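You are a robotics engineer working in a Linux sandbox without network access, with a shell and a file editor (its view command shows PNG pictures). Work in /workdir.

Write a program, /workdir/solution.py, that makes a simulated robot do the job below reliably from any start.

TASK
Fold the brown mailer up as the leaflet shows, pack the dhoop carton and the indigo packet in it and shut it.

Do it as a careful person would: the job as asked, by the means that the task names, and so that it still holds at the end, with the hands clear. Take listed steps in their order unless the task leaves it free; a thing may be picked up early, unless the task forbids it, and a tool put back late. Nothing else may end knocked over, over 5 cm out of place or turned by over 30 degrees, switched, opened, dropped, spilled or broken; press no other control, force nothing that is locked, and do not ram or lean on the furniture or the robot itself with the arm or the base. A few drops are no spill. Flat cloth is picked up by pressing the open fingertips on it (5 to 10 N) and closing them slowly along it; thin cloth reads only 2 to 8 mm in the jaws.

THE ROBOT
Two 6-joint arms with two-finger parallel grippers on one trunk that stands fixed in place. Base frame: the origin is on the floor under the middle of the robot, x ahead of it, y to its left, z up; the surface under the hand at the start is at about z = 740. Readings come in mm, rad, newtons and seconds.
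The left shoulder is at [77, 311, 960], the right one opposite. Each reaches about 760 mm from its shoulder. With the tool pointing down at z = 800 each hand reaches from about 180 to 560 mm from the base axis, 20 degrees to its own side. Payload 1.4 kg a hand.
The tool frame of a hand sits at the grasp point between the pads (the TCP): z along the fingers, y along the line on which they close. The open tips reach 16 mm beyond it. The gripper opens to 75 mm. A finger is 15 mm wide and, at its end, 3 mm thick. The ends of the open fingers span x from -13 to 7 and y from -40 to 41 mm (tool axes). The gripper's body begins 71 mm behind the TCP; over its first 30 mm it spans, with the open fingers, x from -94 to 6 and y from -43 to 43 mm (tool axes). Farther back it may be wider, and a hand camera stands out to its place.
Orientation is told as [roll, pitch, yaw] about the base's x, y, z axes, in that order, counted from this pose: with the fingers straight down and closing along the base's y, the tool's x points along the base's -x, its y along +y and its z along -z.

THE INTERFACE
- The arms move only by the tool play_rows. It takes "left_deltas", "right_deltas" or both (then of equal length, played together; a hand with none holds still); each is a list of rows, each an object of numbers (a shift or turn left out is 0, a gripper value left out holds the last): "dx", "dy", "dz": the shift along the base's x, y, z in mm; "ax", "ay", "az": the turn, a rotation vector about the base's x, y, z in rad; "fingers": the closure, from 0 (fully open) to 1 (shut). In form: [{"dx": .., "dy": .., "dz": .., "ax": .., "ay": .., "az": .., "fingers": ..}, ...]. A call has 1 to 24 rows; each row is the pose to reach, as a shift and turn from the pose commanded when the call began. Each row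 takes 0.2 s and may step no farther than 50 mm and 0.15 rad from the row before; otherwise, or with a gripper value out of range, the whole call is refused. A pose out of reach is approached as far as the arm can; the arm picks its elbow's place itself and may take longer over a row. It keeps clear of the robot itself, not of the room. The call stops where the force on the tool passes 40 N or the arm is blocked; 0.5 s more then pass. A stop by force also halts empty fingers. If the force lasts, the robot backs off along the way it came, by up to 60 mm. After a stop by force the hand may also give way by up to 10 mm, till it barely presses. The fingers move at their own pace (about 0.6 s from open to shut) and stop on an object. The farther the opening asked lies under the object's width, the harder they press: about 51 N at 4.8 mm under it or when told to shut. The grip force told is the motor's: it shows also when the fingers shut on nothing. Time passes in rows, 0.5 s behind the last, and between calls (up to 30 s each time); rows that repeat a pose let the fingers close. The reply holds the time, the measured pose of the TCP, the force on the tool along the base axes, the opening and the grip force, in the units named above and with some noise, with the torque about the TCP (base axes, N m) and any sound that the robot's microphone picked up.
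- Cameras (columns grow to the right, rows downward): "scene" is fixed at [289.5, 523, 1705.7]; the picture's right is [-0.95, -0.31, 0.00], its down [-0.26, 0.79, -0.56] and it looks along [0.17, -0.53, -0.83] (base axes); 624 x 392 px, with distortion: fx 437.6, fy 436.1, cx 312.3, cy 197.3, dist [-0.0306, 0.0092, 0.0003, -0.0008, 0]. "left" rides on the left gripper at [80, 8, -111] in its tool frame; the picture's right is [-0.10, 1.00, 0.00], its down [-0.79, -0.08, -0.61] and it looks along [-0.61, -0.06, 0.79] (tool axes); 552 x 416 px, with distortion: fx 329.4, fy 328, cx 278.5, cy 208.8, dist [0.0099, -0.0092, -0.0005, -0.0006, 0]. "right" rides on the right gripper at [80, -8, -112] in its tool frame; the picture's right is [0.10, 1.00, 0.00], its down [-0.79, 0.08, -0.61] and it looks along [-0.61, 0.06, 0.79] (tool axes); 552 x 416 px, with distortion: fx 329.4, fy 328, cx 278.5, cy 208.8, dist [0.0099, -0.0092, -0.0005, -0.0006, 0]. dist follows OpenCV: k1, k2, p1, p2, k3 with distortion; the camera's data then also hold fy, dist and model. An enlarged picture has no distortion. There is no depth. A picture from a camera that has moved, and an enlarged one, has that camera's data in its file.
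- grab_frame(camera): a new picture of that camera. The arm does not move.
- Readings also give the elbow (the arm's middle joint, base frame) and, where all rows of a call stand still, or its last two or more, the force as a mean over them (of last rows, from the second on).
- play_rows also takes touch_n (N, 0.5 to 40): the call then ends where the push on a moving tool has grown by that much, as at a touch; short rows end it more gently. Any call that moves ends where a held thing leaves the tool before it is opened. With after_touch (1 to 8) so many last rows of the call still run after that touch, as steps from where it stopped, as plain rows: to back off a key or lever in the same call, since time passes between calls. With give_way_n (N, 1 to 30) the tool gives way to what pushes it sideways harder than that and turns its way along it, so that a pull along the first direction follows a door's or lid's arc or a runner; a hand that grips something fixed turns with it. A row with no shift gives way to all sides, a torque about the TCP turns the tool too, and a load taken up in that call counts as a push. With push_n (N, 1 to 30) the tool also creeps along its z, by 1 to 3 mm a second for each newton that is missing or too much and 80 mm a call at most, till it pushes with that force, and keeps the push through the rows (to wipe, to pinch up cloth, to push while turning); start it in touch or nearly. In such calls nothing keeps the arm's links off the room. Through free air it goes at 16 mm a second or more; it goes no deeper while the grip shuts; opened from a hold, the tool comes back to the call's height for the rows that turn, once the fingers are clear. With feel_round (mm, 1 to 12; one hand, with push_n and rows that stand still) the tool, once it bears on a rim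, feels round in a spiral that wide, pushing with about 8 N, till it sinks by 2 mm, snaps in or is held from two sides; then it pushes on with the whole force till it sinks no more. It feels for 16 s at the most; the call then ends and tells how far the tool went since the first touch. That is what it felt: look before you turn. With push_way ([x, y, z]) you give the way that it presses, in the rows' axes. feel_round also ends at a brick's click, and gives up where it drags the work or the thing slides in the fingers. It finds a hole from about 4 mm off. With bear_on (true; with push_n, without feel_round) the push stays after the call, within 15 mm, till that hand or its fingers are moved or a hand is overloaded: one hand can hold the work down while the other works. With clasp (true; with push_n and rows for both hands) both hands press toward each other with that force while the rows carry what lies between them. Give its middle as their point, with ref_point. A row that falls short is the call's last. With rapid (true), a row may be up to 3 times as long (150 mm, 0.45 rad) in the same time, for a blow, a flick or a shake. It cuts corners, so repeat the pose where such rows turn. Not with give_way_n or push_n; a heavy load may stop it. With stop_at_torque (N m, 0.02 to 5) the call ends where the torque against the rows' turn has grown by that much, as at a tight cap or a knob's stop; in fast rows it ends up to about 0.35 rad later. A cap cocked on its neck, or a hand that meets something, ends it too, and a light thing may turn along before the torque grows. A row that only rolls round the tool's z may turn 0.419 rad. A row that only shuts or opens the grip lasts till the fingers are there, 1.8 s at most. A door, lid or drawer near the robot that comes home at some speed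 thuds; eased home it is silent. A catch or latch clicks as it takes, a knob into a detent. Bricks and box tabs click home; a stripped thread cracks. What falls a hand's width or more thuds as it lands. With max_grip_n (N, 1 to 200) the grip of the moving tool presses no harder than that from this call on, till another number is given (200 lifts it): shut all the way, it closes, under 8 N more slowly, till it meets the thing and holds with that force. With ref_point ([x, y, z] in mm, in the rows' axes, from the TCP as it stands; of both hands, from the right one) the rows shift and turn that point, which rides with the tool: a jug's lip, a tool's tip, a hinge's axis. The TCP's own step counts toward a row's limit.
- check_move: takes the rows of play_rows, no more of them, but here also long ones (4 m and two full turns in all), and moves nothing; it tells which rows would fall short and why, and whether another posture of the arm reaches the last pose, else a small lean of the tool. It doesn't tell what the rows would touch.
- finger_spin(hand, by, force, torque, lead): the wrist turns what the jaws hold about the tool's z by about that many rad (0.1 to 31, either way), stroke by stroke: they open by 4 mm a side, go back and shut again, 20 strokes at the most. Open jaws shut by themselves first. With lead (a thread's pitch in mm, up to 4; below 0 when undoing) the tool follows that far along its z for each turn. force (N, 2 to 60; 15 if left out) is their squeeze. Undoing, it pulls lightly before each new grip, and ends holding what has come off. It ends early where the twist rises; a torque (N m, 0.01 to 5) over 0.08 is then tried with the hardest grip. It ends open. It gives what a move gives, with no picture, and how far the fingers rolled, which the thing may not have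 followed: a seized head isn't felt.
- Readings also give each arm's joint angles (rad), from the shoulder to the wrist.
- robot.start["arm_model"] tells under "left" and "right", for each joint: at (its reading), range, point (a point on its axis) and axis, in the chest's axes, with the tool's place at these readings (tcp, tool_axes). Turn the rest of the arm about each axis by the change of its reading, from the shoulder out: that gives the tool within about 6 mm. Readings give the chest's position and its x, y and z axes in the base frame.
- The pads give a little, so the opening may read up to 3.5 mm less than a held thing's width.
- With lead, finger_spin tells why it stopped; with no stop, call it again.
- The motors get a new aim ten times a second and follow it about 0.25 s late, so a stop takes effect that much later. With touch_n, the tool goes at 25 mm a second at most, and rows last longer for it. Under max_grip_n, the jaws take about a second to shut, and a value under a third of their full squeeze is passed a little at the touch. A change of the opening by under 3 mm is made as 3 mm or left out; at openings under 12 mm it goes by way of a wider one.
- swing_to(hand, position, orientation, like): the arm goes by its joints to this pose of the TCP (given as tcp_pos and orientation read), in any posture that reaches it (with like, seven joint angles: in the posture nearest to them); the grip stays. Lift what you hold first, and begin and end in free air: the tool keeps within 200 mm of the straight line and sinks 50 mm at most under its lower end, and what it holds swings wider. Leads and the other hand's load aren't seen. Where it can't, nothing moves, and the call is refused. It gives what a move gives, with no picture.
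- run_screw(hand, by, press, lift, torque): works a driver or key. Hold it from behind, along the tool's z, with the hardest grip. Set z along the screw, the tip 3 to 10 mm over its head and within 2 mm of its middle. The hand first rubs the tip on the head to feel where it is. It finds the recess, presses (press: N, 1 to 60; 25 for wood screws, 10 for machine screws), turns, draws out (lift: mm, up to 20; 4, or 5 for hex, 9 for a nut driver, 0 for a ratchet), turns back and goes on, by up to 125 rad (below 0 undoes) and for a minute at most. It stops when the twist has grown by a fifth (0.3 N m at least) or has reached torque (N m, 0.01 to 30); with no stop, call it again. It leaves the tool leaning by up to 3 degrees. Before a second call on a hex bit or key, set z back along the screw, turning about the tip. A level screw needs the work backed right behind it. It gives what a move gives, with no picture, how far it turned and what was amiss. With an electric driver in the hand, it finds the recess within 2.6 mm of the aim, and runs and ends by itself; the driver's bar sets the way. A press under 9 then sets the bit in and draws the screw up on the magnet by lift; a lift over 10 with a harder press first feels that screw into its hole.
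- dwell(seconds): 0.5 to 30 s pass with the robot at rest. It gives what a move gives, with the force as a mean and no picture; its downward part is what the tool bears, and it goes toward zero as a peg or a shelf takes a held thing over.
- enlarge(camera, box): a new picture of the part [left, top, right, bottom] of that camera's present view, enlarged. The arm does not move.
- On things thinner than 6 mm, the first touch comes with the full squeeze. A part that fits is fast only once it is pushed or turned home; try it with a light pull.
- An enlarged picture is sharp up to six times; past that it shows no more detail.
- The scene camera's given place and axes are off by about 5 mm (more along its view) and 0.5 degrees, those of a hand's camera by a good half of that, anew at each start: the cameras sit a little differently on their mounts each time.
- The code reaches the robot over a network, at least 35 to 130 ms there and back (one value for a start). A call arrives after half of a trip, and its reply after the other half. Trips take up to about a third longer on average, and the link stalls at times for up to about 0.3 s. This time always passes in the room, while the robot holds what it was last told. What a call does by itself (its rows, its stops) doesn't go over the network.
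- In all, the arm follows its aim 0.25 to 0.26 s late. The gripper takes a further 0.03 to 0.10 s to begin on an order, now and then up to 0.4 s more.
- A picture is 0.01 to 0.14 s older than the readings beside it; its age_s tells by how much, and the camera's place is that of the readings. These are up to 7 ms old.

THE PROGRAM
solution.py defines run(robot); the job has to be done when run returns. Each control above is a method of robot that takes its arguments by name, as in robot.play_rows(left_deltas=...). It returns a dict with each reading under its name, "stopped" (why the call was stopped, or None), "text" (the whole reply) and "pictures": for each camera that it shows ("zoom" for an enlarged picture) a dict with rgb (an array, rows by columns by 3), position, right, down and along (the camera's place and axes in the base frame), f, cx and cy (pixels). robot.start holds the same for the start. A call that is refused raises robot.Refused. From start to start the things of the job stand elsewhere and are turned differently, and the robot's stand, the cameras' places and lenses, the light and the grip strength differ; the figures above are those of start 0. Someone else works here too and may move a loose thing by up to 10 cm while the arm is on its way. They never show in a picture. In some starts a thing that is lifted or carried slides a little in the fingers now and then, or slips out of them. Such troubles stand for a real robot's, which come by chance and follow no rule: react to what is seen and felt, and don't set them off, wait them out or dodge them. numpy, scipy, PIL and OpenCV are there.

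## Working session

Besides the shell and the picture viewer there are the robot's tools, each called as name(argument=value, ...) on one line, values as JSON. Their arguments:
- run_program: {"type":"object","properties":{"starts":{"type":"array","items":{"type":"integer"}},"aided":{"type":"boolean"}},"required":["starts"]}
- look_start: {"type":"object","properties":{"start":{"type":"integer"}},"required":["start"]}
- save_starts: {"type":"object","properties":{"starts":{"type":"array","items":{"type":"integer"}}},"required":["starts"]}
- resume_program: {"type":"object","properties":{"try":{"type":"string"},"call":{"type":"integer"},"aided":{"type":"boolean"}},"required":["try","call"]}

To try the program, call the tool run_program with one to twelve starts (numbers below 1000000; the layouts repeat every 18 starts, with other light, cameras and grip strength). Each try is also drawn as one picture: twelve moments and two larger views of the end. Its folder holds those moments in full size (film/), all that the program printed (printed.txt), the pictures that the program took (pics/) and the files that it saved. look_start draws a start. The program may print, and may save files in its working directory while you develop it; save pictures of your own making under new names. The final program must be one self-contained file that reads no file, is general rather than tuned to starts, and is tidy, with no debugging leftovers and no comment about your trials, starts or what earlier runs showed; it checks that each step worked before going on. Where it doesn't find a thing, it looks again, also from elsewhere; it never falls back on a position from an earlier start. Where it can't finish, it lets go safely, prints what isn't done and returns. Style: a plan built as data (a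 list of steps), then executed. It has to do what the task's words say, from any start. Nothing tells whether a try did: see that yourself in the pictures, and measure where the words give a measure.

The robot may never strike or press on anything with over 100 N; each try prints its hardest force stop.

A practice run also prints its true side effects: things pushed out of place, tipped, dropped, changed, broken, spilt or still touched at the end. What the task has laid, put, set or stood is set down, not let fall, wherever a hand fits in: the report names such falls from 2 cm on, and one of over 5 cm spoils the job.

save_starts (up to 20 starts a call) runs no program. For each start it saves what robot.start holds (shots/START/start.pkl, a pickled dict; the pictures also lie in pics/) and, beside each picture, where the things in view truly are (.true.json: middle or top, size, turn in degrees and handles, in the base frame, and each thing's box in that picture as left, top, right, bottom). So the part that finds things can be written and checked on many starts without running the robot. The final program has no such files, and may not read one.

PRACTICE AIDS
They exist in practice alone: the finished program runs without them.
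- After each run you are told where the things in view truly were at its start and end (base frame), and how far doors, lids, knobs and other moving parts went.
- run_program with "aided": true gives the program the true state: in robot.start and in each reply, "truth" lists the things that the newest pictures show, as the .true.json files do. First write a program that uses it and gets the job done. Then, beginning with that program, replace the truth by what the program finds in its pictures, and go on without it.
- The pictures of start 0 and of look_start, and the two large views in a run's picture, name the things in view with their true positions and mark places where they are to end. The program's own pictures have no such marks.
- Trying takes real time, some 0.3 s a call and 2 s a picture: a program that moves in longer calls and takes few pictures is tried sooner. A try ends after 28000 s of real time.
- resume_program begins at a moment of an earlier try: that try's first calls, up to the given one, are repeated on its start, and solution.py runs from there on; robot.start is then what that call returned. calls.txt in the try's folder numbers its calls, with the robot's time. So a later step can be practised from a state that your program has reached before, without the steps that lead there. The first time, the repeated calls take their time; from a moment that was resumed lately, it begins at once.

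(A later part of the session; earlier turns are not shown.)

```bash
cd /workdir; ls; wc -l src/*.py
```

```text
b
dev
ev
lg
mk
pics
rep
runs
short
short_log
shots
sm
sm2
sm3
solution.py
src
start0
  185 src/a_geometry.py
  336 src/b_arms.py
  269 src/c_vision.py
   68 src/d_calibration.py
   88 src/e_items.py
  145 src/f_job.py
   62 src/g_survey.py
  191 src/h_walls.py
  183 src/i_sides.py
  207 src/j_pack.py
  196 src/k_lid.py
  109 src/z_plan.py
 2039 total
```

```bash
cd /workdir; cat src/h_walls.py
```

```text
# ---------------------------------------------------------------------------------------------------
# Steps: the front and back walls and their ears
# ---------------------------------------------------------------------------------------------------

SETTING_TIME = 13    # seconds for which a crease is held


def placed(job, x, **changes):
    """The mailer square to the robot and as near to `x` as the free part of the table allows."""
    box = job.box.but(x=0, y=job.lane, yaw=0, z=0, roll=0, pitch=0).but(**changes)
    nearest = job.room[0] + 35 + FLOOR_U * np.interp(box['pitch'], (0, 25), (1, -1))
    return box.but(x=max(nearest, min(x, job.room[1] + 15 - box.outline()[:, 0].max())))


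def cramped(job):
    """From 0 to 1: how near to the shelf the flat blank has to lie."""
    return np.interp(placed(job, 340, back=0, lid=0)['x'], (290, 340), (1, 0))


def hold_for_tipping(job, sides):
    job.hold_flaps(sides, tilt=15 - 6 * cramped(job))


def way_between(box, place):
    return [box.but(**{name: box[name] + (place[name] - box[name]) * share for name in ('x', 'y', 'yaw')})
            for share in np.linspace(0, 1, 5)]


def lies_at(box, place, within):
    return np.hypot(box['x'] - place['x'], box['y'] - place['y']) < within and abs(box['yaw']) < within / 3


def keep_at(job, place, within=21):
    """Takes the mailer to a place, if it has strayed from there, with the hands that hold it."""
    if not lies_at(job.box, place, within):
        job.carry(way_between(job.box, place)[1:], down=1, step=12)
        job.look_over()


def raise_side_flaps(job):
    """Squeezes the blank between two fingertips, so that its side flaps rise and can be gripped.
    The lowest corner of each fingertip leads, since it has only the card's edge to bear on."""
    hands, root, top = job.hands, 161, 80
    length, first_lean = END_V - root, (5, 10, 0)[job.attempt % 3]

    def tip(side, ahead, out, height, lean=first_lean, inward=0, down=0):
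        sign, leading = SIDES[side], np.sign(ahead)
        return over(job.box, (0, sign * out, height), hand_turn(side, lean, ahead, 12 * leading), WIDEST,
                    (0, -sign * inward, -down), (5 * leading, 38 * sign, TIP))

    def tips(path):
        return {side: [tip(side, aheads[side], *each) for each in path] for side in SIDES}

    def on_arc(angle, force=9):
        slant, lean = angle - min(angle / 2, 20), min(first_lean + angle / 2, 15 + angle / 5)
        return root + length * cos(angle), length * sin(angle), lean, force * cos(slant), force * sin(slant)

    job.look_over()
    hover, beside, away = (END_V + 14, 80), (END_V + 14, 8), (END_V + 15, 110, 20)
    aheads = {side: hands.arms[side].easiest((10, -10, 20, -20), lambda ahead: [
        tip(side, ahead, *each) for each in (beside, on_arc(top), away)]) for side in SIDES}
    hands.travel({side: tip(side, aheads[side], *hover) for side in SIDES})
    job.look()
    hands.move(tips([hover, beside]), rest=0)
    hands.move(tips([(out, 0, first_lean, inward, 4) for out, inward in ((END_V + 12, 0), (END_V, 2), (END_V, 8))]), step=8)
    hands.move(tips([on_arc(angle) for angle in np.linspace(0, top, 8)[1:]]), step=16)
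    hands.move(tips([on_arc(top, 0), (END_V + 15, 70, 25), away]), step=20)
    job.look_over(job.box.but(left_inner=25, right_inner=25), left_inner=15, right_inner=15)


def side_flaps_raised(job, least=9):
    return all(job.box[f'{side}_top'] + job.box[f'{side}_inner'] > least for side in SIDES)


def bring_to_place(job):
    if job.attempt and not side_flaps_raised(job, 20):
        raise_side_flaps(job)
    job.hold_flaps(SIDES)
    job.carry(way_between(job.box, placed(job, 340))[1:], step=15)
    job.let_flaps_go(SIDES)
    job.look_over()


def crease_back_wall(job):
    """Tips the floor up about the back crease, while the table keeps the back wall and the lid down."""
    x = 340 - 45 * cramped(job)
    hold_for_tipping(job, SIDES)
    job.carry([placed(job, x - 1.6 * angle, pitch=angle, back=angle) for angle in np.linspace(0, 68, 8)], down=3)
    job.hands.wait(10)
    job.carry([placed(job, x - nearer, pitch=angle, back=angle) for nearer, angle in ((65, 56), (20, 52))], down=1.5)


def fold_front_wall(job):
    """The right hand offers the front wall to the left, which folds it till its ears meet the side walls."""
    hands = job.hands

    def by_wall(box, opening=0, down=0):
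        return by_faces(box, 'front', (-FLOOR_U - 54, 36), (cos(36), -sin(36)), Y[:2], opening, down)

    def tipped(front):
        pitch = max(0, (45 + 7 * cramped(job)) * (1 - front / 88))
        return placed(job, 338, front=front, pitch=pitch, back=max(pitch, 30))

    hold_for_tipping(job, ['right'])
    job.carry([tipped(job.box['front'])], down=1)
    job.let_flaps_go(['left'])
    hands.move({'left': [by_wall(job.box, 52).backed(70), by_wall(job.box, 52)]})
    hands.pinch(['left'])
    shapes = [tipped(front) for front in np.linspace(job.box['front'], 88, 5)]
    hands.move({'left': [by_wall(box, down=2.5) for box in shapes], 'right': [job.held(box, 'right', 2) for box in shapes]})
    box = job.box = shapes[-1]
    hands.move({'left': [by_wall(box.but(front=front), down=2.5) for front in (105, 125, 141)]})
    hands.wait(SETTING_TIME)
    hands.move({'left': [by_wall(box.but(front=front), down=1) for front in (120, 100, 84)]}, rest=0)
    hands.set_jaws(['left'], AJAR)
    hands.move({'left': [by_wall(box.but(front=84), AJAR).backed(70)]})
    job.look_over(box.but(front=82))


def fold_back_wall(job):
    """The left hand folds the back wall by the lid, which it also bends back out of the way."""
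    hands = job.hands

    def by_wing(box, opening=0, back=0):
        aim = by_faces(box, 'left_wing', (180, 104 + back), (-cos(62), -sin(62)), (-1, 0), opening)
        if opening:     # open jaws come in steeper than the lid stands, to keep the wrist off the table
            aim.turn = about(box.ground[:3, 1], min(0, box['back'] + box['lid'] - box['pitch'] - 77)) @ aim.turn
        return aim

    def shaped(back, lid, pitch=0):
        """`lid` counts from the table."""
        return place.but(back=back, lid=lid - back + pitch, pitch=pitch)

    def pressing(back, lid, down):
        box = shaped(back, lid)
        return by_wing(box).pushing(-down * Z, box.point('back', LID_U, 70, 0))

    hold_for_tipping(job, SIDES)
    back, tip = job.box['back'], min(0, job.box['back'] + job.box['lid'] - 68)
    job.carry([placed(job, 385, pitch=tip * share) for share in (0, 0.5, 1)], down=1, step=15)
    job.let_flaps_go(['left'])
    place = job.box
    hands.travel({'left': over(place, (0, 220, 220), hand_turn('left', 30, 0, -40), 71, contact=(0, 0, TIP))}, rest=0)
    hands.move({'left': [by_wing(job.box, 71, back=62), by_wing(job.box, 71)]})
    hands.move({'left': [by_wing(job.box)]})
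    hands.check_grip(['left'])
    # Pressed down before the back wall stands, the lid would fold instead: so the floor stays a little tipped.
    shapes = [shaped(*each) for each in np.linspace((back, 68, tip), (90, 88, -8), 4)]
    hands.move({'left': [by_wing(box) for box in shapes], 'right': [job.held(box, 'right', 1) for box in shapes]})
    job.box = shapes[-1]
    job.let_flaps_go(['right'])
    place = job.box
    hands.move({'left': [replace(by_wing(shaped(back, lid)), force=-down * Z)
                         for back, lid, down in ((105, 95, 1.5), (114, 111, 2.5), (124, 123, 3))]})
    hands.move({'left': [pressing(*each) for each in ((132, 130, 5), (141, 132, 9), (141, 120, 14), (141, 105, 15),
                                                      (141, 88, 15), (141, 70, 15))]}, step=15)
    hands.wait(SETTING_TIME)
    hands.move({'left': [pressing(*each) for each in ((141, 85, 8), (120, 75, 3), (100, 70, 1), (90, 70, 0))]})
    clear = by_wing(shaped(90, 70), WIDEST, back=70)
    hands.move({'left': [by_wing(shaped(90, 70), WIDEST)] * 2 + [clear, clear.shifted(vec(-50, 25, 70))]}, step=20)
    job.look_over(shaped(80, 44).but(left_back_ear=-8, right_back_ear=-8), others=[shaped(30, 75)])


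def fold_ear(job, side, wall):
    """Swings an ear in by its faces, while the other hand holds the mailer."""
    hands, sign, ear = job.hands, SIDES[side], f'{side}_{wall}_ear'
    spot, along, across = {'back': ((FLOOR_U + 47, 126 * sign), (-cos(35), -sin(35) * sign), (0, sign)),
                           'front': ((-FLOOR_U - 48, 126 * sign), (1, 0), (0, -sign))}[wall]

    def by_ear(angle, opening=0, upright=88):
        return by_faces(job.box.but(**{ear: angle, wall: upright}), ear, spot, along, across, opening)

    if OTHER[side] not in job.holds:
        job.hold_flaps([OTHER[side]])
        job.let_flaps_go([side])
        job.look_over()
    keep_at(job, placed(job, 385))
    first, resting = max(job.box[ear], 0 if wall == 'back' else 12), job.box[wall] + 3     # the wrist turns no farther
    meeting = replace(by_ear(first, 30 if wall == 'back' else 40, resting), point=by_ear(job.box[ear], 0, resting).point)
    hands.travel({side: meeting.backed(75)})
    hands.move({side: [meeting]}, step=25)
    hands.move({side: [by_ear(first)]})
    hands.check_grip([side])
    hands.move({side: [by_ear(angle) for angle in np.linspace(first, 146, 8)]})
    hands.wait(SETTING_TIME)
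    hands.move({side: [by_ear(115), by_ear(88, upright=resting)]}, rest=0)
    hands.set_jaws([side], 30)
    hands.move({side: [by_ear(88, 30, resting).backed(70)]})
    job.look_over(job.box.but(**{ear: 86}))
```

```bash
cd /workdir; cat src/f_job.py
```

```text
# ---------------------------------------------------------------------------------------------------
# What the steps share
# ---------------------------------------------------------------------------------------------------

CAMERA_DOUBT = (1, 1, 1, 0.004, 0.004, 0.004)
AJAR = 36          # the opening with which a panel is met and left
FLAP_REST, FLAP_HELD = 34, 66


def over(box, point, turn, opening=None, force=(0, 0, 0), contact=(0, 0, 0)):
    """An aim that is given in the mailer's level frame."""
    axes = box.ground[:3, :3]
    return Aim(apply(box.ground, point), axes @ turn, opening, axes @ force, contact)


def by_faces(box, panel, spot, along, across, opening=0, down=0):
    """The aim that has a panel between the pads. The spot and the directions are those on the flat blank."""
    return Aim(box.point(panel, *spot), box.axes(panel) @ pointing((*along, 0), (*across, 0)), opening, -down * Z)


def by_side_flap(box, side, angle, opening=0, down=0, tilt=5):
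    """The aim that has a side's inner wall between the pads, folded by `angle` from the outer wall."""
    sign = SIDES[side]
    return by_faces(box.but(side, top=0, inner=angle), f'{side}_inner', (0, sign * (INNER_V + 42)),
                    (sin(tilt), -sign * cos(tilt)), (-1, 0), opening, down)


def way_to_flap(box, side, tilt):
    """Five aims: steep open jaws come in along a side flap, then shut as they lift it."""
    angle, flap = box[f'{side}_top'] + box[f'{side}_inner'], f'{side}_inner'
    meeting = replace(by_side_flap(box, side, 58, AJAR + 2, tilt=tilt),
                      point=by_side_flap(box, side, max(36, angle + 3)).point)
    outside = meeting.point + 50 * SIDES[side] * box.axes(flap)[:, 1]
    return [replace(meeting, point=outside + 25 * box.axes('floor')[:, 2]), replace(meeting, point=outside), meeting,
            by_side_flap(box, side, 58, tilt=tilt), by_side_flap(box, side, FLAP_HELD, down=2, tilt=tilt)]


class Eyes:
    """Turns the hand cameras' pictures into views."""

    def __init__(self, robot, hands):
        self.robot, self.hands = robot, hands
        self.told = {side: np.linalg.inv(arm.tool) @ camera_pose(robot.start['pictures'][side])
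                     for side, arm in hands.arms.items()}
        self.mounts = dict(self.told)

    def view(self, side):
        picture = self.robot.grab_frame(camera=side)['pictures'][side]
        arm = self.hands.arms[side]
        posture = arm.posture_read(camera_pose(picture) @ np.linalg.inv(self.told[side]), self.hands.joints(side))
        view = View(picture, arm.forward(posture) @ self.mounts[side],
                    self.hands.parts(side)[:-3] + self.hands.parts(OTHER[side]))
        view.joints = posture - arm.offsets
        return view


class Job:
    """What is known about the things, and the acts that several steps use."""

    def __init__(self, robot):
        self.hands = Hands(robot)
        self.eyes = Eyes(robot, self.hands)
        self.mishaps = Trouble, robot.Refused
        self.box = Shape.flat(x=400)
        self.room = None     # the least and the greatest x of the blank as found: so much of the table is free
        self.lane = None     # the y at which the mailer is folded
        self.holds = {}      # for each hand that holds the mailer, its pose in the frame of the floor
        self.latched = set()
        self.items = {}      # where each item was seen last
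        self.cleared = set()     # the items that were seen to be out of the way
        self.load = None     # the item that is being carried, with the hand and the grasp
        self.packed = []
        self.attempt = 0     # how often the present step has been tried before

    def look(self, expected=None, sides=SIDES, others=(), **doubts):
        """Fits the mailer to new pictures from where the hands are. `others` are further shapes that it may have."""
        expected = expected or self.box
        views = [self.eyes.view(side) for side in sides]
        doubts = dict(x=10, y=10, yaw=4) | {name: 8 for name in CREASES if expected[name]} | doubts
        fits = [self.fit(views, shape, shape, doubts) for shape in (expected, *others)]
        if all(fit.quality < 0.6 for fit in fits):
            doubts |= dict(x=100, y=100, yaw=30)
            fits.append(self.fit(views, scan_table(views, expected, 120), expected, doubts))
        fit = max(fits, key=lambda each: each.quality)
        if fit.quality < 0.4:
            raise Trouble('the mailer is not to be made out')
        self.box = fit.shape
        return fit

    @staticmethod
    def fit(views, start, expected, doubts):
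        shape, _ = search_shape(views, start, expected, doubts, (16, 8, 4, 2))
        return fit_edges([copy(view) for view in views], shape, expected, doubts, CAMERA_DOUBT)

    def look_over(self, expected=None, **options):
        """Takes the free hands up to where they see all of the mailer, and looks."""
        self.box = expected or self.box
        middle = apply(self.box.ground, (10, 0, 30))
        self.hands.travel({side: lookout(side, middle) for side in SIDES if side not in self.holds})
        return self.look(**options)

    def held(self, box, side, down=0):
        """The aim of a holding hand that has the mailer's floor where `box` has it."""
        tool = box.frame('floor') @ self.holds[side]
        return Aim(tool[:3, 3], tool[:3, :3], 0, -down * Z)

    def note_hold(self, side):
        self.holds[side] = np.linalg.inv(self.box.frame('floor')) @ self.hands.tool(side)

    def hold_flaps(self, sides, tilt=None):
        """Grips side flaps by their faces, which holds the whole mailer."""
        box, ways = self.box, {}
        for side in [side for side in sides if side not in self.holds]:
            tilts = [tilt] if tilt else (5, -10, 20, -20, 30, -30, 40)
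            way = partial(way_to_flap, box, side)
            ways[side] = way(self.hands.arms[side].easiest(tilts, way))
        if not ways:
            return
        self.hands.travel({side: way[0] for side, way in ways.items()})
        self.hands.move({side: way[1:3] for side, way in ways.items()}, step=25)
        self.hands.move({side: way[3:] for side, way in ways.items()}, step=8, rest=3)
        self.hands.check_grip(ways)
        for side, way in ways.items():
            self.holds[side] = np.linalg.inv(box.frame('floor')) @ way[-1].pose
            self.box = self.box.but(side, top=0, inner=FLAP_HELD)

    def let_flaps_go(self, sides):
        ways = {}
        for side in [side for side in sides if side in self.holds]:
            tilt = np.degrees(np.arcsin(self.holds.pop(side)[0, 2]))
            self.box = self.box.but(side, inner=FLAP_REST)
            ways[side] = way_to_flap(self.box, side, tilt)[::-1]
        if ways:
            self.hands.move({side: way[2:3] for side, way in ways.items()}, step=8)
            self.hands.move({side: way[3:] for side, way in ways.items()}, step=25, rest=0)

    def carry(self, shapes, down=0, step=40):
        """Takes the mailer through the given places with the hands that hold it."""
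        openings = {side: self.hands.opening(side) for side in self.holds}
        self.hands.move({side: [self.held(box, side, down) for box in shapes] for side in self.holds}, step)
        for side, opening in openings.items():
            self.hands.check_grip([side], opening / 2, opening + 3)
        self.box = shapes[-1]
```

```bash
cd /workdir; cat src/a_geometry.py src/b_arms.py
```

```text
"""Fold the brown mailer, pack the dhoop carton and the indigo packet in it, and shut it.

The hand cameras are first calibrated on the flat blank. From then on a hinged model of the mailer is
fitted to their pictures between the moves, and every move is laid out on that model. Card springs back
by about two fifths, so each crease is folded well past its final angle and held there for a while.

Lengths are in mm, forces in N and angles in degrees (joint angles in rad).
"""
import re
from contextlib import suppress
from copy import copy
from dataclasses import dataclass, replace
from functools import cached_property, partial
from itertools import combinations_with_replacement, product
from typing import Callable

import cv2
import numpy as np
from scipy.optimize import least_squares
from scipy.spatial.transform import Rotation

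TABLE = 740.0
SIDES = {'left': 1, 'right': -1}
OTHER = {'left': 'right', 'right': 'left'}


class Trouble(Exception):
    """Something did not go as it should; the step is begun anew."""


# ---------------------------------------------------------------------------------------------------
# Vectors and poses
# ---------------------------------------------------------------------------------------------------

def vec(*values):
    return np.array(values, float)


X, Y, Z = np.eye(3)


def sin(degrees):
    return np.sin(np.radians(degrees))


def cos(degrees):
    return np.cos(np.radians(degrees))


def rotation(vector):
    return cv2.Rodrigues(np.array(vector, float))[0]


def rotation_vector(turn):
    return Rotation.from_matrix(turn).as_rotvec()


def about(axis, degrees):
    return rotation(np.radians(degrees) * np.asarray(axis, float))


def pose(turn=np.eye(3), point=(0, 0, 0)):
    matrix = np.eye(4)
    matrix[:3, :3], matrix[:3, 3] = turn, point
    return matrix


def swing(turn, centre):
    """The pose that turns things about `centre`."""
    return pose(turn, centre - turn @ centre)


def apply(matrix, points):
    return np.asarray(points, float) @ matrix[:3, :3].T + matrix[:3, 3]


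def difference(target, source):
    """Shift and rotation vector, in base axes, that take one pose to another."""
    return np.r_[target[:3, 3] - source[:3, 3], rotation_vector(target[:3, :3] @ source[:3, :3].T)]


def nudged(source, twist):
    return pose(rotation(twist[3:]) @ source[:3, :3], source[:3, 3] + twist[:3])


def corners(*spans):
    return np.array(list(product(*spans)), float)


# ---------------------------------------------------------------------------------------------------
# The mailer. Its own axes start at the middle of its floor: u toward the lid, v to the left.
# ---------------------------------------------------------------------------------------------------

HALF_CARD = 1.5
FLOOR_U, LID_U, FLAP_U = 56.4, 121.5, 230.8
EAR_V, WING_V, OUTER_V, TOP_V, INNER_V, END_V = 90.0, 82.2, 93.3, 158.4, 165.1, 226.5


@dataclass
class Panel:
    parent: str
    crease: tuple
    outward: tuple
    outline: list


def blank_panels():
    def whole(half):
        return half + [(u, -v) for u, v in reversed(half) if v]

    panels = {
        'floor': Panel('', (0, 0), (0, 0), whole([(-FLOOR_U, OUTER_V), (FLOOR_U, OUTER_V)])),
        'front': Panel('floor', (-FLOOR_U, 0), (-1, 0), whole(
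            [(-111, 0), (-113, 6), (-117, 9.5), (-121.4, 10.5), (-121.4, EAR_V), (-FLOOR_U, EAR_V)])),
        'back': Panel('floor', (FLOOR_U, 0), (1, 0), whole([(FLOOR_U, EAR_V), (LID_U, EAR_V)])),
        'lid': Panel('back', (LID_U, 0), (1, 0), whole([(LID_U, WING_V), (FLAP_U, WING_V)])),
        'flap': Panel('lid', (FLAP_U, 0), (1, 0), whole(
            [(FLAP_U, 77), (266, 77), (274.5, 75.3), (281.5, 70.6), (286.3, 63.5), (288, 55)])),
    }
    ear = [(119.4, EAR_V), (117.5, 117), (103.5, 141.5), (63, 141.5), (59.3, 137.5), (59.3, EAR_V)]
    wing = [(123.5, WING_V), (125, 91), (129, 101), (135.5, 110), (144, 118.5), (155, 127.5),
            (169.5, 137.5), (203.5, 137.5), (222.8, WING_V)]
    for side, sign in SIDES.items():
        for name, parent, outline in (
                ('front_ear', 'front', [(-u, v) for u, v in ear]),
                ('back_ear', 'back', ear),
                ('wing', 'lid', wing),
                ('outer', 'floor', [(-57.5, OUTER_V), (-57.5, TOP_V), (57.5, TOP_V), (57.5, OUTER_V)]),
                ('top', f'{side}_outer', [(-53.3, TOP_V), (-53.1, INNER_V), (53.1, INNER_V), (53.3, TOP_V)]),
                ('inner', f'{side}_top', [(-53.1, INNER_V), (-50.5, END_V), (50.5, END_V), (53.1, INNER_V)])):
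            panels[f'{side}_{name}'] = Panel(parent, (0, sign * outline[0][1]), (0, sign),
                                             [(u, sign * v) for u, v in outline])
    return panels


PANELS = blank_panels()
INDEX = {name: index for index, name in enumerate(PANELS)}
CREASES = list(PANELS)[1:]
PLACE = ['x', 'y', 'z', 'yaw', 'pitch', 'roll']


class Shape(dict):
    """Where the mailer lies and how far each panel is folded up from its parent.

    A pitch above 0 lifts the front about the back crease, one below 0 the back about the front crease.
    """

    @classmethod
    def flat(cls, **place):
        return cls(dict.fromkeys(PLACE + CREASES, 0.0), **place)

    def but(self, side=None, **changes):
        """A changed copy; with `side`, plain names like `inner` mean that side's panel."""
        return Shape(self, **{name if name in self else f'{side}_{name}': value
                              for name, value in changes.items()})

    @cached_property
    def ground(self):
        """The mailer's level frame on the table."""
        return pose(about(Z, self['yaw']), (self['x'], self['y'], TABLE))

    @cached_property
    def frames(self):
        """For each panel, the pose that takes points of the flat blank to the base frame."""
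        pivot = vec(FLOOR_U * np.sign(self['pitch']), 0, HALF_CARD)
        frames = [self.ground @ pose(about(X, self['roll']), self['z'] * Z) @ swing(about(Y, self['pitch']), pivot)]
        for name in CREASES:
            panel = PANELS[name]
            turn = about((panel.outward[1], -panel.outward[0], 0), self[name])
            frames.append(frames[INDEX[panel.parent]] @ swing(turn, vec(*panel.crease, HALF_CARD)))
        return np.array(frames)

    def frame(self, panel):
        return self.frames[INDEX[panel]]

    def axes(self, panel):
        return self.frame(panel)[:3, :3]

    def point(self, panel, u, v, height=HALF_CARD):
        return apply(self.frame(panel), (u, v, height))

    def outline(self):
        return np.array([self.point(name, u, v) for name, panel in PANELS.items() for u, v in panel.outline])


# ---------------------------------------------------------------------------------------------------
# The arms
# ---------------------------------------------------------------------------------------------------

DOWN = np.diag([-1.0, 1.0, -1.0])
WIDEST = 75.0
TIP = 16.0
LINK_RADIUS = 36.0
PALM, CAMERA, GAZE = vec(6, 0, -63.5), vec(80, 0, -111), vec(-0.44, 0, 0.9)      # in the tool frame
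JOINTS = [0, 1, 3, 4, 5, 6]
JOINT_STIFFNESS = vec(70, 80, 80, 11, 9, 5)          # N m per rad
SHELF_FRONT, SHELF_TOP = 164.0, 862.0                # the plate that the shoulders stand on
SHOULDER_RADIUS = 68.0
FINGER_SECTIONS = [(TIP, -6, 2), (0, -21, 6), (-20, -39, 14), (-40, -60, 25), (-56, -94, 30)]  # z, least x, depth


def hand_turn(side, lean=0, ahead=0, spin=0):
    """Fingers down, then spun, leant to the hand's own side, and pointed ahead."""
    sign = SIDES[side]
    return about(Y, -ahead) @ about(X, -sign * lean) @ about(Z, sign * spin) @ DOWN


def pointing(along, across):
    """The tool's turn with its z along one direction and its x toward another."""
    z = vec(*along) / np.linalg.norm(along)
    x = vec(*across) - z * (z @ across)
    x /= np.linalg.norm(x)
    return np.column_stack([x, np.cross(z, x), z])


def lookout(side, target, distance=340, lean=30, ahead=-10, spin=0):
    """The aim from which a hand's camera sees `target` well clear of the open fingers."""
    return Aim(target, hand_turn(side, lean, ahead, spin), WIDEST, contact=CAMERA + distance * GAZE)


def hand_parts(opening):
    """Corner points of the fingers' pieces, the palm, the motor and the camera, in the tool frame."""
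    gap = opening / 2
    sections = [corners((x, 6), (gap, gap + depth), (z,)) for z, x, depth in FINGER_SECTIONS]
    fingers = [np.vstack(pair) * (1, sign, 1) for pair in zip(sections, sections[1:]) for sign in (1, -1)]
    return fingers + [corners((-94, 6), (-45, 45), (-88, -58)), corners((-94, 6), (-gap - 30, gap + 30), (-68, -56)),
                      corners((-76, -13), (-31, 31), (-200, -88)), corners((-13, 93), (-20, 20), (-130, -106))]


@dataclass
class Aim:
    """A hand's goal: its `contact` point (tool frame) at `point`, pushing there with `force`."""
    point: np.ndarray
    turn: np.ndarray
    opening: float = None
    force: tuple = (0, 0, 0)
    contact: tuple = (0, 0, 0)

    @property
    def pose(self):
        return pose(self.turn, self.point - self.turn @ self.contact)

    def shifted(self, shift):
        return replace(self, point=self.point + shift)

    def backed(self, distance):
        return self.shifted(-distance * self.turn[:, 2])

    def pushing(self, force, at):
        """The same pose, with a force that acts at the point `at`."""
        return replace(self, point=at, force=force, contact=apply(np.linalg.inv(self.pose), at))


class Arm:
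    """Kinematics of one arm. A posture is the true joint angles: the readings plus `offsets`."""

    def __init__(self, side, start):
        model = start['arm_model'][side]
        chest = pose(np.array(start['chest axes']).T, start['chest position'])
        self.home = np.array(model['at'])[JOINTS]
        self.low, self.high = np.array(model['range'])[JOINTS].T
        self.points = apply(chest, model['point'])[JOINTS]
        self.axes = np.array(model['axis'])[JOINTS] @ chest[:3, :3].T
        self.axes /= np.linalg.norm(self.axes, axis=1, keepdims=True)
        self.tool = chest @ pose(Rotation.from_matrix(np.array(model['tool_axes']).T).as_matrix(), model['tcp'])
        self.offsets, self.base = np.zeros(6), np.eye(4)

    @cached_property
    def usual(self):
        return self.posture_for(Aim(vec(400, self.points[0, 1], TABLE + 190), DOWN))[0]

    def calibrated(self, offsets, miss):
        """The arm with errors in its joints' readings. In its usual posture they turn the hand,
        but displace it only by the small `miss`."""
        arm = copy(self)
        drift = difference(self.forward(self.usual + offsets), self.forward(self.usual))[:3]
        arm.offsets, arm.base = offsets, pose(point=miss - drift)
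        arm.low, arm.high = self.low + offsets.clip(min=0), self.high + offsets.clip(max=0)
        return arm

    def chain(self, posture):
        """The tool's pose, and a point and the direction of each joint's axis."""
        moved, points, axes = self.base, [], []
        for point, axis, angle in zip(self.points, self.axes, posture - self.home):
            points.append(apply(moved, point))
            axes.append(moved[:3, :3] @ axis)
            moved = moved @ swing(rotation(axis * angle), point)
        return moved @ self.tool, np.array(points), np.array(axes)

    def forward(self, posture):
        return self.chain(posture)[0]

    def jacobian(self, posture, point):
        _, points, axes = self.chain(posture)
        return np.vstack([np.cross(axes, point - points).T, axes.T])

    def inverse(self, target, posture, overrun=0):
        """The posture nearest to `target` that is found from a given one, and what it misses by."""
        weights = vec(1, 1, 1, 200, 200, 200)
        for _ in range(60):
            reached = self.forward(posture)
            error = difference(target, reached) * weights
            if np.abs(error).max() < 0.02:
                break
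            slope = self.jacobian(posture, reached[:3, 3]) * weights[:, None]
            step = np.linalg.solve(slope.T @ slope + 25 * np.eye(6), slope.T @ error)
            posture = posture + step * min(1, 0.4 / np.abs(step).max())
            posture = np.clip(posture, self.low - overrun, self.high + overrun)
        return posture, np.linalg.norm(error)

    def posture_read(self, tool, joints):
        """The posture in which the tool's pose and the joints read as given."""
        return self.inverse(self.base @ tool, joints, overrun=0.3)[0] + self.offsets

    def posture_for(self, aim):
        x, y, _ = aim.pose[:3, 3] - self.points[0]
        for roll in (0, -1.5, 1.5):
            posture, miss = self.inverse(aim.pose, vec(np.arctan2(y, x), 0.5, 1.5, 1, 1.57, roll))
            if miss < 1:
                break
        return posture, miss

    def forearm(self, posture):
        """Points along the middle of the links from the elbow to the wrist."""
        tool, joints, _ = self.chain(posture)
        wrist = apply(tool, (-45, 0, -166))
        return np.array([joints[2], joints[3], wrist + 1.5 * (joints[4] - wrist), wrist])

    def room(self, aim):
        """How easily an aim is taken: the least of its margins to the joints' ends, the shelf and the shoulder."""
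        posture, miss = self.posture_for(aim)
        if miss > 1:
            return -miss - 30
        hand = apply(aim.pose, np.vstack(hand_parts(WIDEST)))
        x, _, z = np.vstack([hand, self.forearm(posture) - LINK_RADIUS]).T
        return min(np.degrees(np.minimum(posture - self.low, self.high - posture)).min(),
                   np.maximum(x - SHELF_FRONT, z - SHELF_TOP).min() / 2,
                   (np.linalg.norm((hand - self.points[0])[:, :2], axis=1).min() - SHOULDER_RADIUS) / 2)

    def easiest(self, choices, aims):
        """The first choice whose aims are all easy to take, or else the least hard one."""
        rooms = []
        for choice in choices:
            rooms.append(min(map(self.room, aims(choice))))
            if rooms[-1] > 7:
                break
        return choices[np.argmax(rooms)]

    def command(self, posture, aim):
        """The pose to ask for: the soft joints must be aimed beyond the posture to give the force."""
        torques = self.jacobian(posture, aim.point)[:3].T @ aim.force / 1000
        return np.linalg.inv(self.base) @ self.forward(posture + torques / JOINT_STIFFNESS - self.offsets)


class Hands:
    """Plays aims on the robot and keeps its last readings."""

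    def __init__(self, robot):
        self.robot = robot
        self.arms = {side: Arm(side, robot.start) for side in SIDES}
        self.readings = robot.start
        self.commanded = {side: arm.tool for side, arm in self.arms.items()}
        self.unsure = set()
        self.clicks = 0

    def read_pose(self, side):
        turn = Rotation.from_euler('xyz', self.readings[f'{side}_orientation']).as_matrix() @ DOWN
        return pose(turn, self.readings[f'{side}_tcp_pos'])

    def joints(self, side):
        return np.array(self.readings[f'{side}_joint angles'])[JOINTS]

    def posture(self, side):
        return self.arms[side].posture_read(self.read_pose(side), self.joints(side))

    def tool(self, side):
        """Where the tool truly is."""
        return self.arms[side].forward(self.posture(side))

    def here(self, side, opening=None):
        tool = self.tool(side)
        return Aim(tool[:3, 3], tool[:3, :3], opening)

    def opening(self, side):
        return self.readings[f'{side}_width']

    def force(self, side):
        return np.linalg.norm(self.readings[f'{side}_ft_force'])

    def parts(self, side):
        """Corner points of the pieces of a hand and of its forearm, in the base frame."""
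        tool = self.tool(side)
        ends = self.arms[side].forearm(self.posture(side))[:, None] + LINK_RADIUS * corners(*[(-1, 1)] * 3)
        return ([apply(tool, part) for part in hand_parts(self.opening(side))]
                + [np.vstack(pair) for pair in zip(ends, ends[1:])])

    def wait(self, seconds):
        self.take(self.robot.dwell(seconds=seconds))

    def take(self, reply):
        self.readings = reply
        self.clicks += sum(line.count('click') for line in reply['text'].splitlines() if line.startswith('heard'))
        return reply

    def set_jaws(self, sides, opening, grip=200, rest=1):
        self.play({side: [(self.commanded[side], opening)] for side in sides}, 1, rest, max_grip_n=grip)

    def release(self, side, opening):
        """Takes the push off a hand, so that it doesn't jump, and opens it."""
        self.move({side: [self.here(side)]}, step=10)
        self.set_jaws([side], opening, rest=2)

    def pinch(self, sides, least=1.0, most=4.5, grip=200):
        """Shuts the jaws and makes sure that something of the right thickness is between them."""
        self.set_jaws(sides, 0, grip, rest=1 if grip > 50 else 8)
        self.check_grip(sides, least, most)

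    def pinch_lightly(self, side):
        """Thin card is first met with the full squeeze, which doesn't always ease off again."""
        for _ in range(5):
            self.set_jaws([side], 0, grip=4, rest=14)
            self.check_grip([side])
            if self.readings[f'{side}_grip_force'] < 10:
                break
            self.set_jaws([side], 14, rest=2)

    def check_grip(self, sides, least=1.0, most=4.5):
        for side in sides:
            if not least < self.opening(side) < most:
                raise Trouble(f'the {side} hand holds {self.opening(side)} mm')

    def move(self, paths, step=40, rest=1, **options):
        """Takes each hand straight from aim to aim, `step` mm a row, and rests at the last."""
        stations = {}
        for side, aims in paths.items():
            arm, posture = self.arms[side], self.posture(side)
            stations[side] = []
            for aim in aims:
                source = arm.forward(posture)
                twist = difference(aim.pose, source)
                for share in np.linspace(0, 1, 2 + int(np.linalg.norm(twist[3:]) / 0.3))[1:]:
                    posture, _ = arm.inverse(nudged(source, twist * share), posture)
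                stations[side].append((arm.command(posture, aim), aim.opening))
        self.play(stations, step, rest, **options)

    def insist(self, side, aim, axes=(1, 1, 1), within=2):
        """Aims on by what the hand still misses along some axes, to get through a resistance of unknown size."""
        for _ in range(4):
            miss = difference(aim.pose, self.tool(side)) * (*axes, 0, 0, 0)
            if np.linalg.norm(miss) > within:
                self.play({side: [(nudged(self.commanded[side], miss), None)]}, 4, 2)

    def travel(self, aims, rest=2):
        """Takes each hand to one aim through free air, joint by joint."""
        stations = {}
        for side, aim in aims.items():
            arm = self.arms[side]
            way = np.linspace(self.posture(side), arm.posture_for(aim)[0], 5)[1:]
            stations[side] = [(arm.command(posture, aim), aim.opening) for posture in way]
        self.play(stations, 45, rest)
        for side in self.unsure & set(aims):
            self.unsure.remove(side)
            self.commanded[side] = self.read_pose(side)
            self.play({side: stations[side][-1:]}, 45, rest)

    def play(self, stations, step, rest, **options):
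        """Takes the hands through commanded poses, each with an opening, in as many calls as it takes."""
        for _ in range(25):
            rows = {side: path + path[-1:] * rest for side, path in self.rows_through(stations, step).items()}
            done = self.play_once({side: path[:24] for side, path in rows.items()}, options)
            stations, step, rest = {side: path[done:] for side, path in rows.items()}, 45, 0
            if not all(stations.values()):
                return
        raise Trouble('the hands do not get on')

    def rows_through(self, stations, step):
        rows = {side: [(self.commanded[side], None)] for side in stations}
        for goals in zip(*stations.values()):
            twists = [difference(goal, rows[side][-1][0]) for side, (goal, _) in zip(stations, goals)]
            count = 1 + int(max(max(np.linalg.norm(t[:3]) / step, np.linalg.norm(t[3:]) / 0.13) for t in twists))
            for side, twist, (_, opening) in zip(stations, twists, goals):
                source = rows[side][-1][0]
                rows[side] += [(nudged(source, twist * (k + 1) / count), opening) for k in range(count)]
        return {side: path[1:] for side, path in rows.items()}

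    def play_once(self, rows, options):
        """Makes one call and keeps track of the commanded poses. Returns the number of rows that are done with."""
        leads = {side: difference(self.commanded[side], self.read_pose(side)) for side in rows}
        deltas = {f'{side}_deltas': [self.row(side, *goal) for goal in path] for side, path in rows.items()}
        reply = self.take(self.robot.play_rows(**deltas, **options))
        if reply['stopped']:
            self.commanded = {side: self.read_pose(side) for side in SIDES}
            self.unsure.clear()
            if 'left the tool' not in reply['stopped']:
                raise Trouble(reply['stopped'])
            return int(re.search(r'row (\d+)', reply['stopped'])[1]) - 1
        short = re.findall(r'(left|right) hand out of reach.*?row (\d+)(.*?)short by ([\d.]+) mm and ([\d.]+)', reply['text'])
        done = int(short[0][1]) if short else max(map(len, rows.values()))
        before = self.commanded | {side: path[done - 2][0] for side, path in rows.items() if done > 1}
        self.commanded |= {side: path[done - 1][0] for side, path in rows.items()}
        for side, _, reason, distance, angle in short:
            self.unsure.add(side)
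            if 'would meet' in reason:      # the arm has stopped on its way
                back = difference(before[side], self.commanded[side])
                length = np.linalg.norm(back[:3]) + 100 * np.linalg.norm(back[3:]) + 1e-6
                share = min(1, (float(distance) + 100 * float(angle)) / length)
                self.commanded[side] = nudged(self.commanded[side], back * share)
            else:
                self.commanded[side] = nudged(self.read_pose(side), leads.get(side, np.zeros(6)))
        for side, _, _, distance, _ in short:
            if float(distance) > 20:
                raise Trouble(f'the {side} hand could not get to its aim')
        return done

    def row(self, side, goal, opening):
        row = dict(zip(('dx', 'dy', 'dz', 'ax', 'ay', 'az'), difference(goal, self.commanded[side]).tolist()))
        if opening is not None:
            row['fingers'] = float(np.clip(1 - opening / WIDEST, 0, 1))
        return row
```

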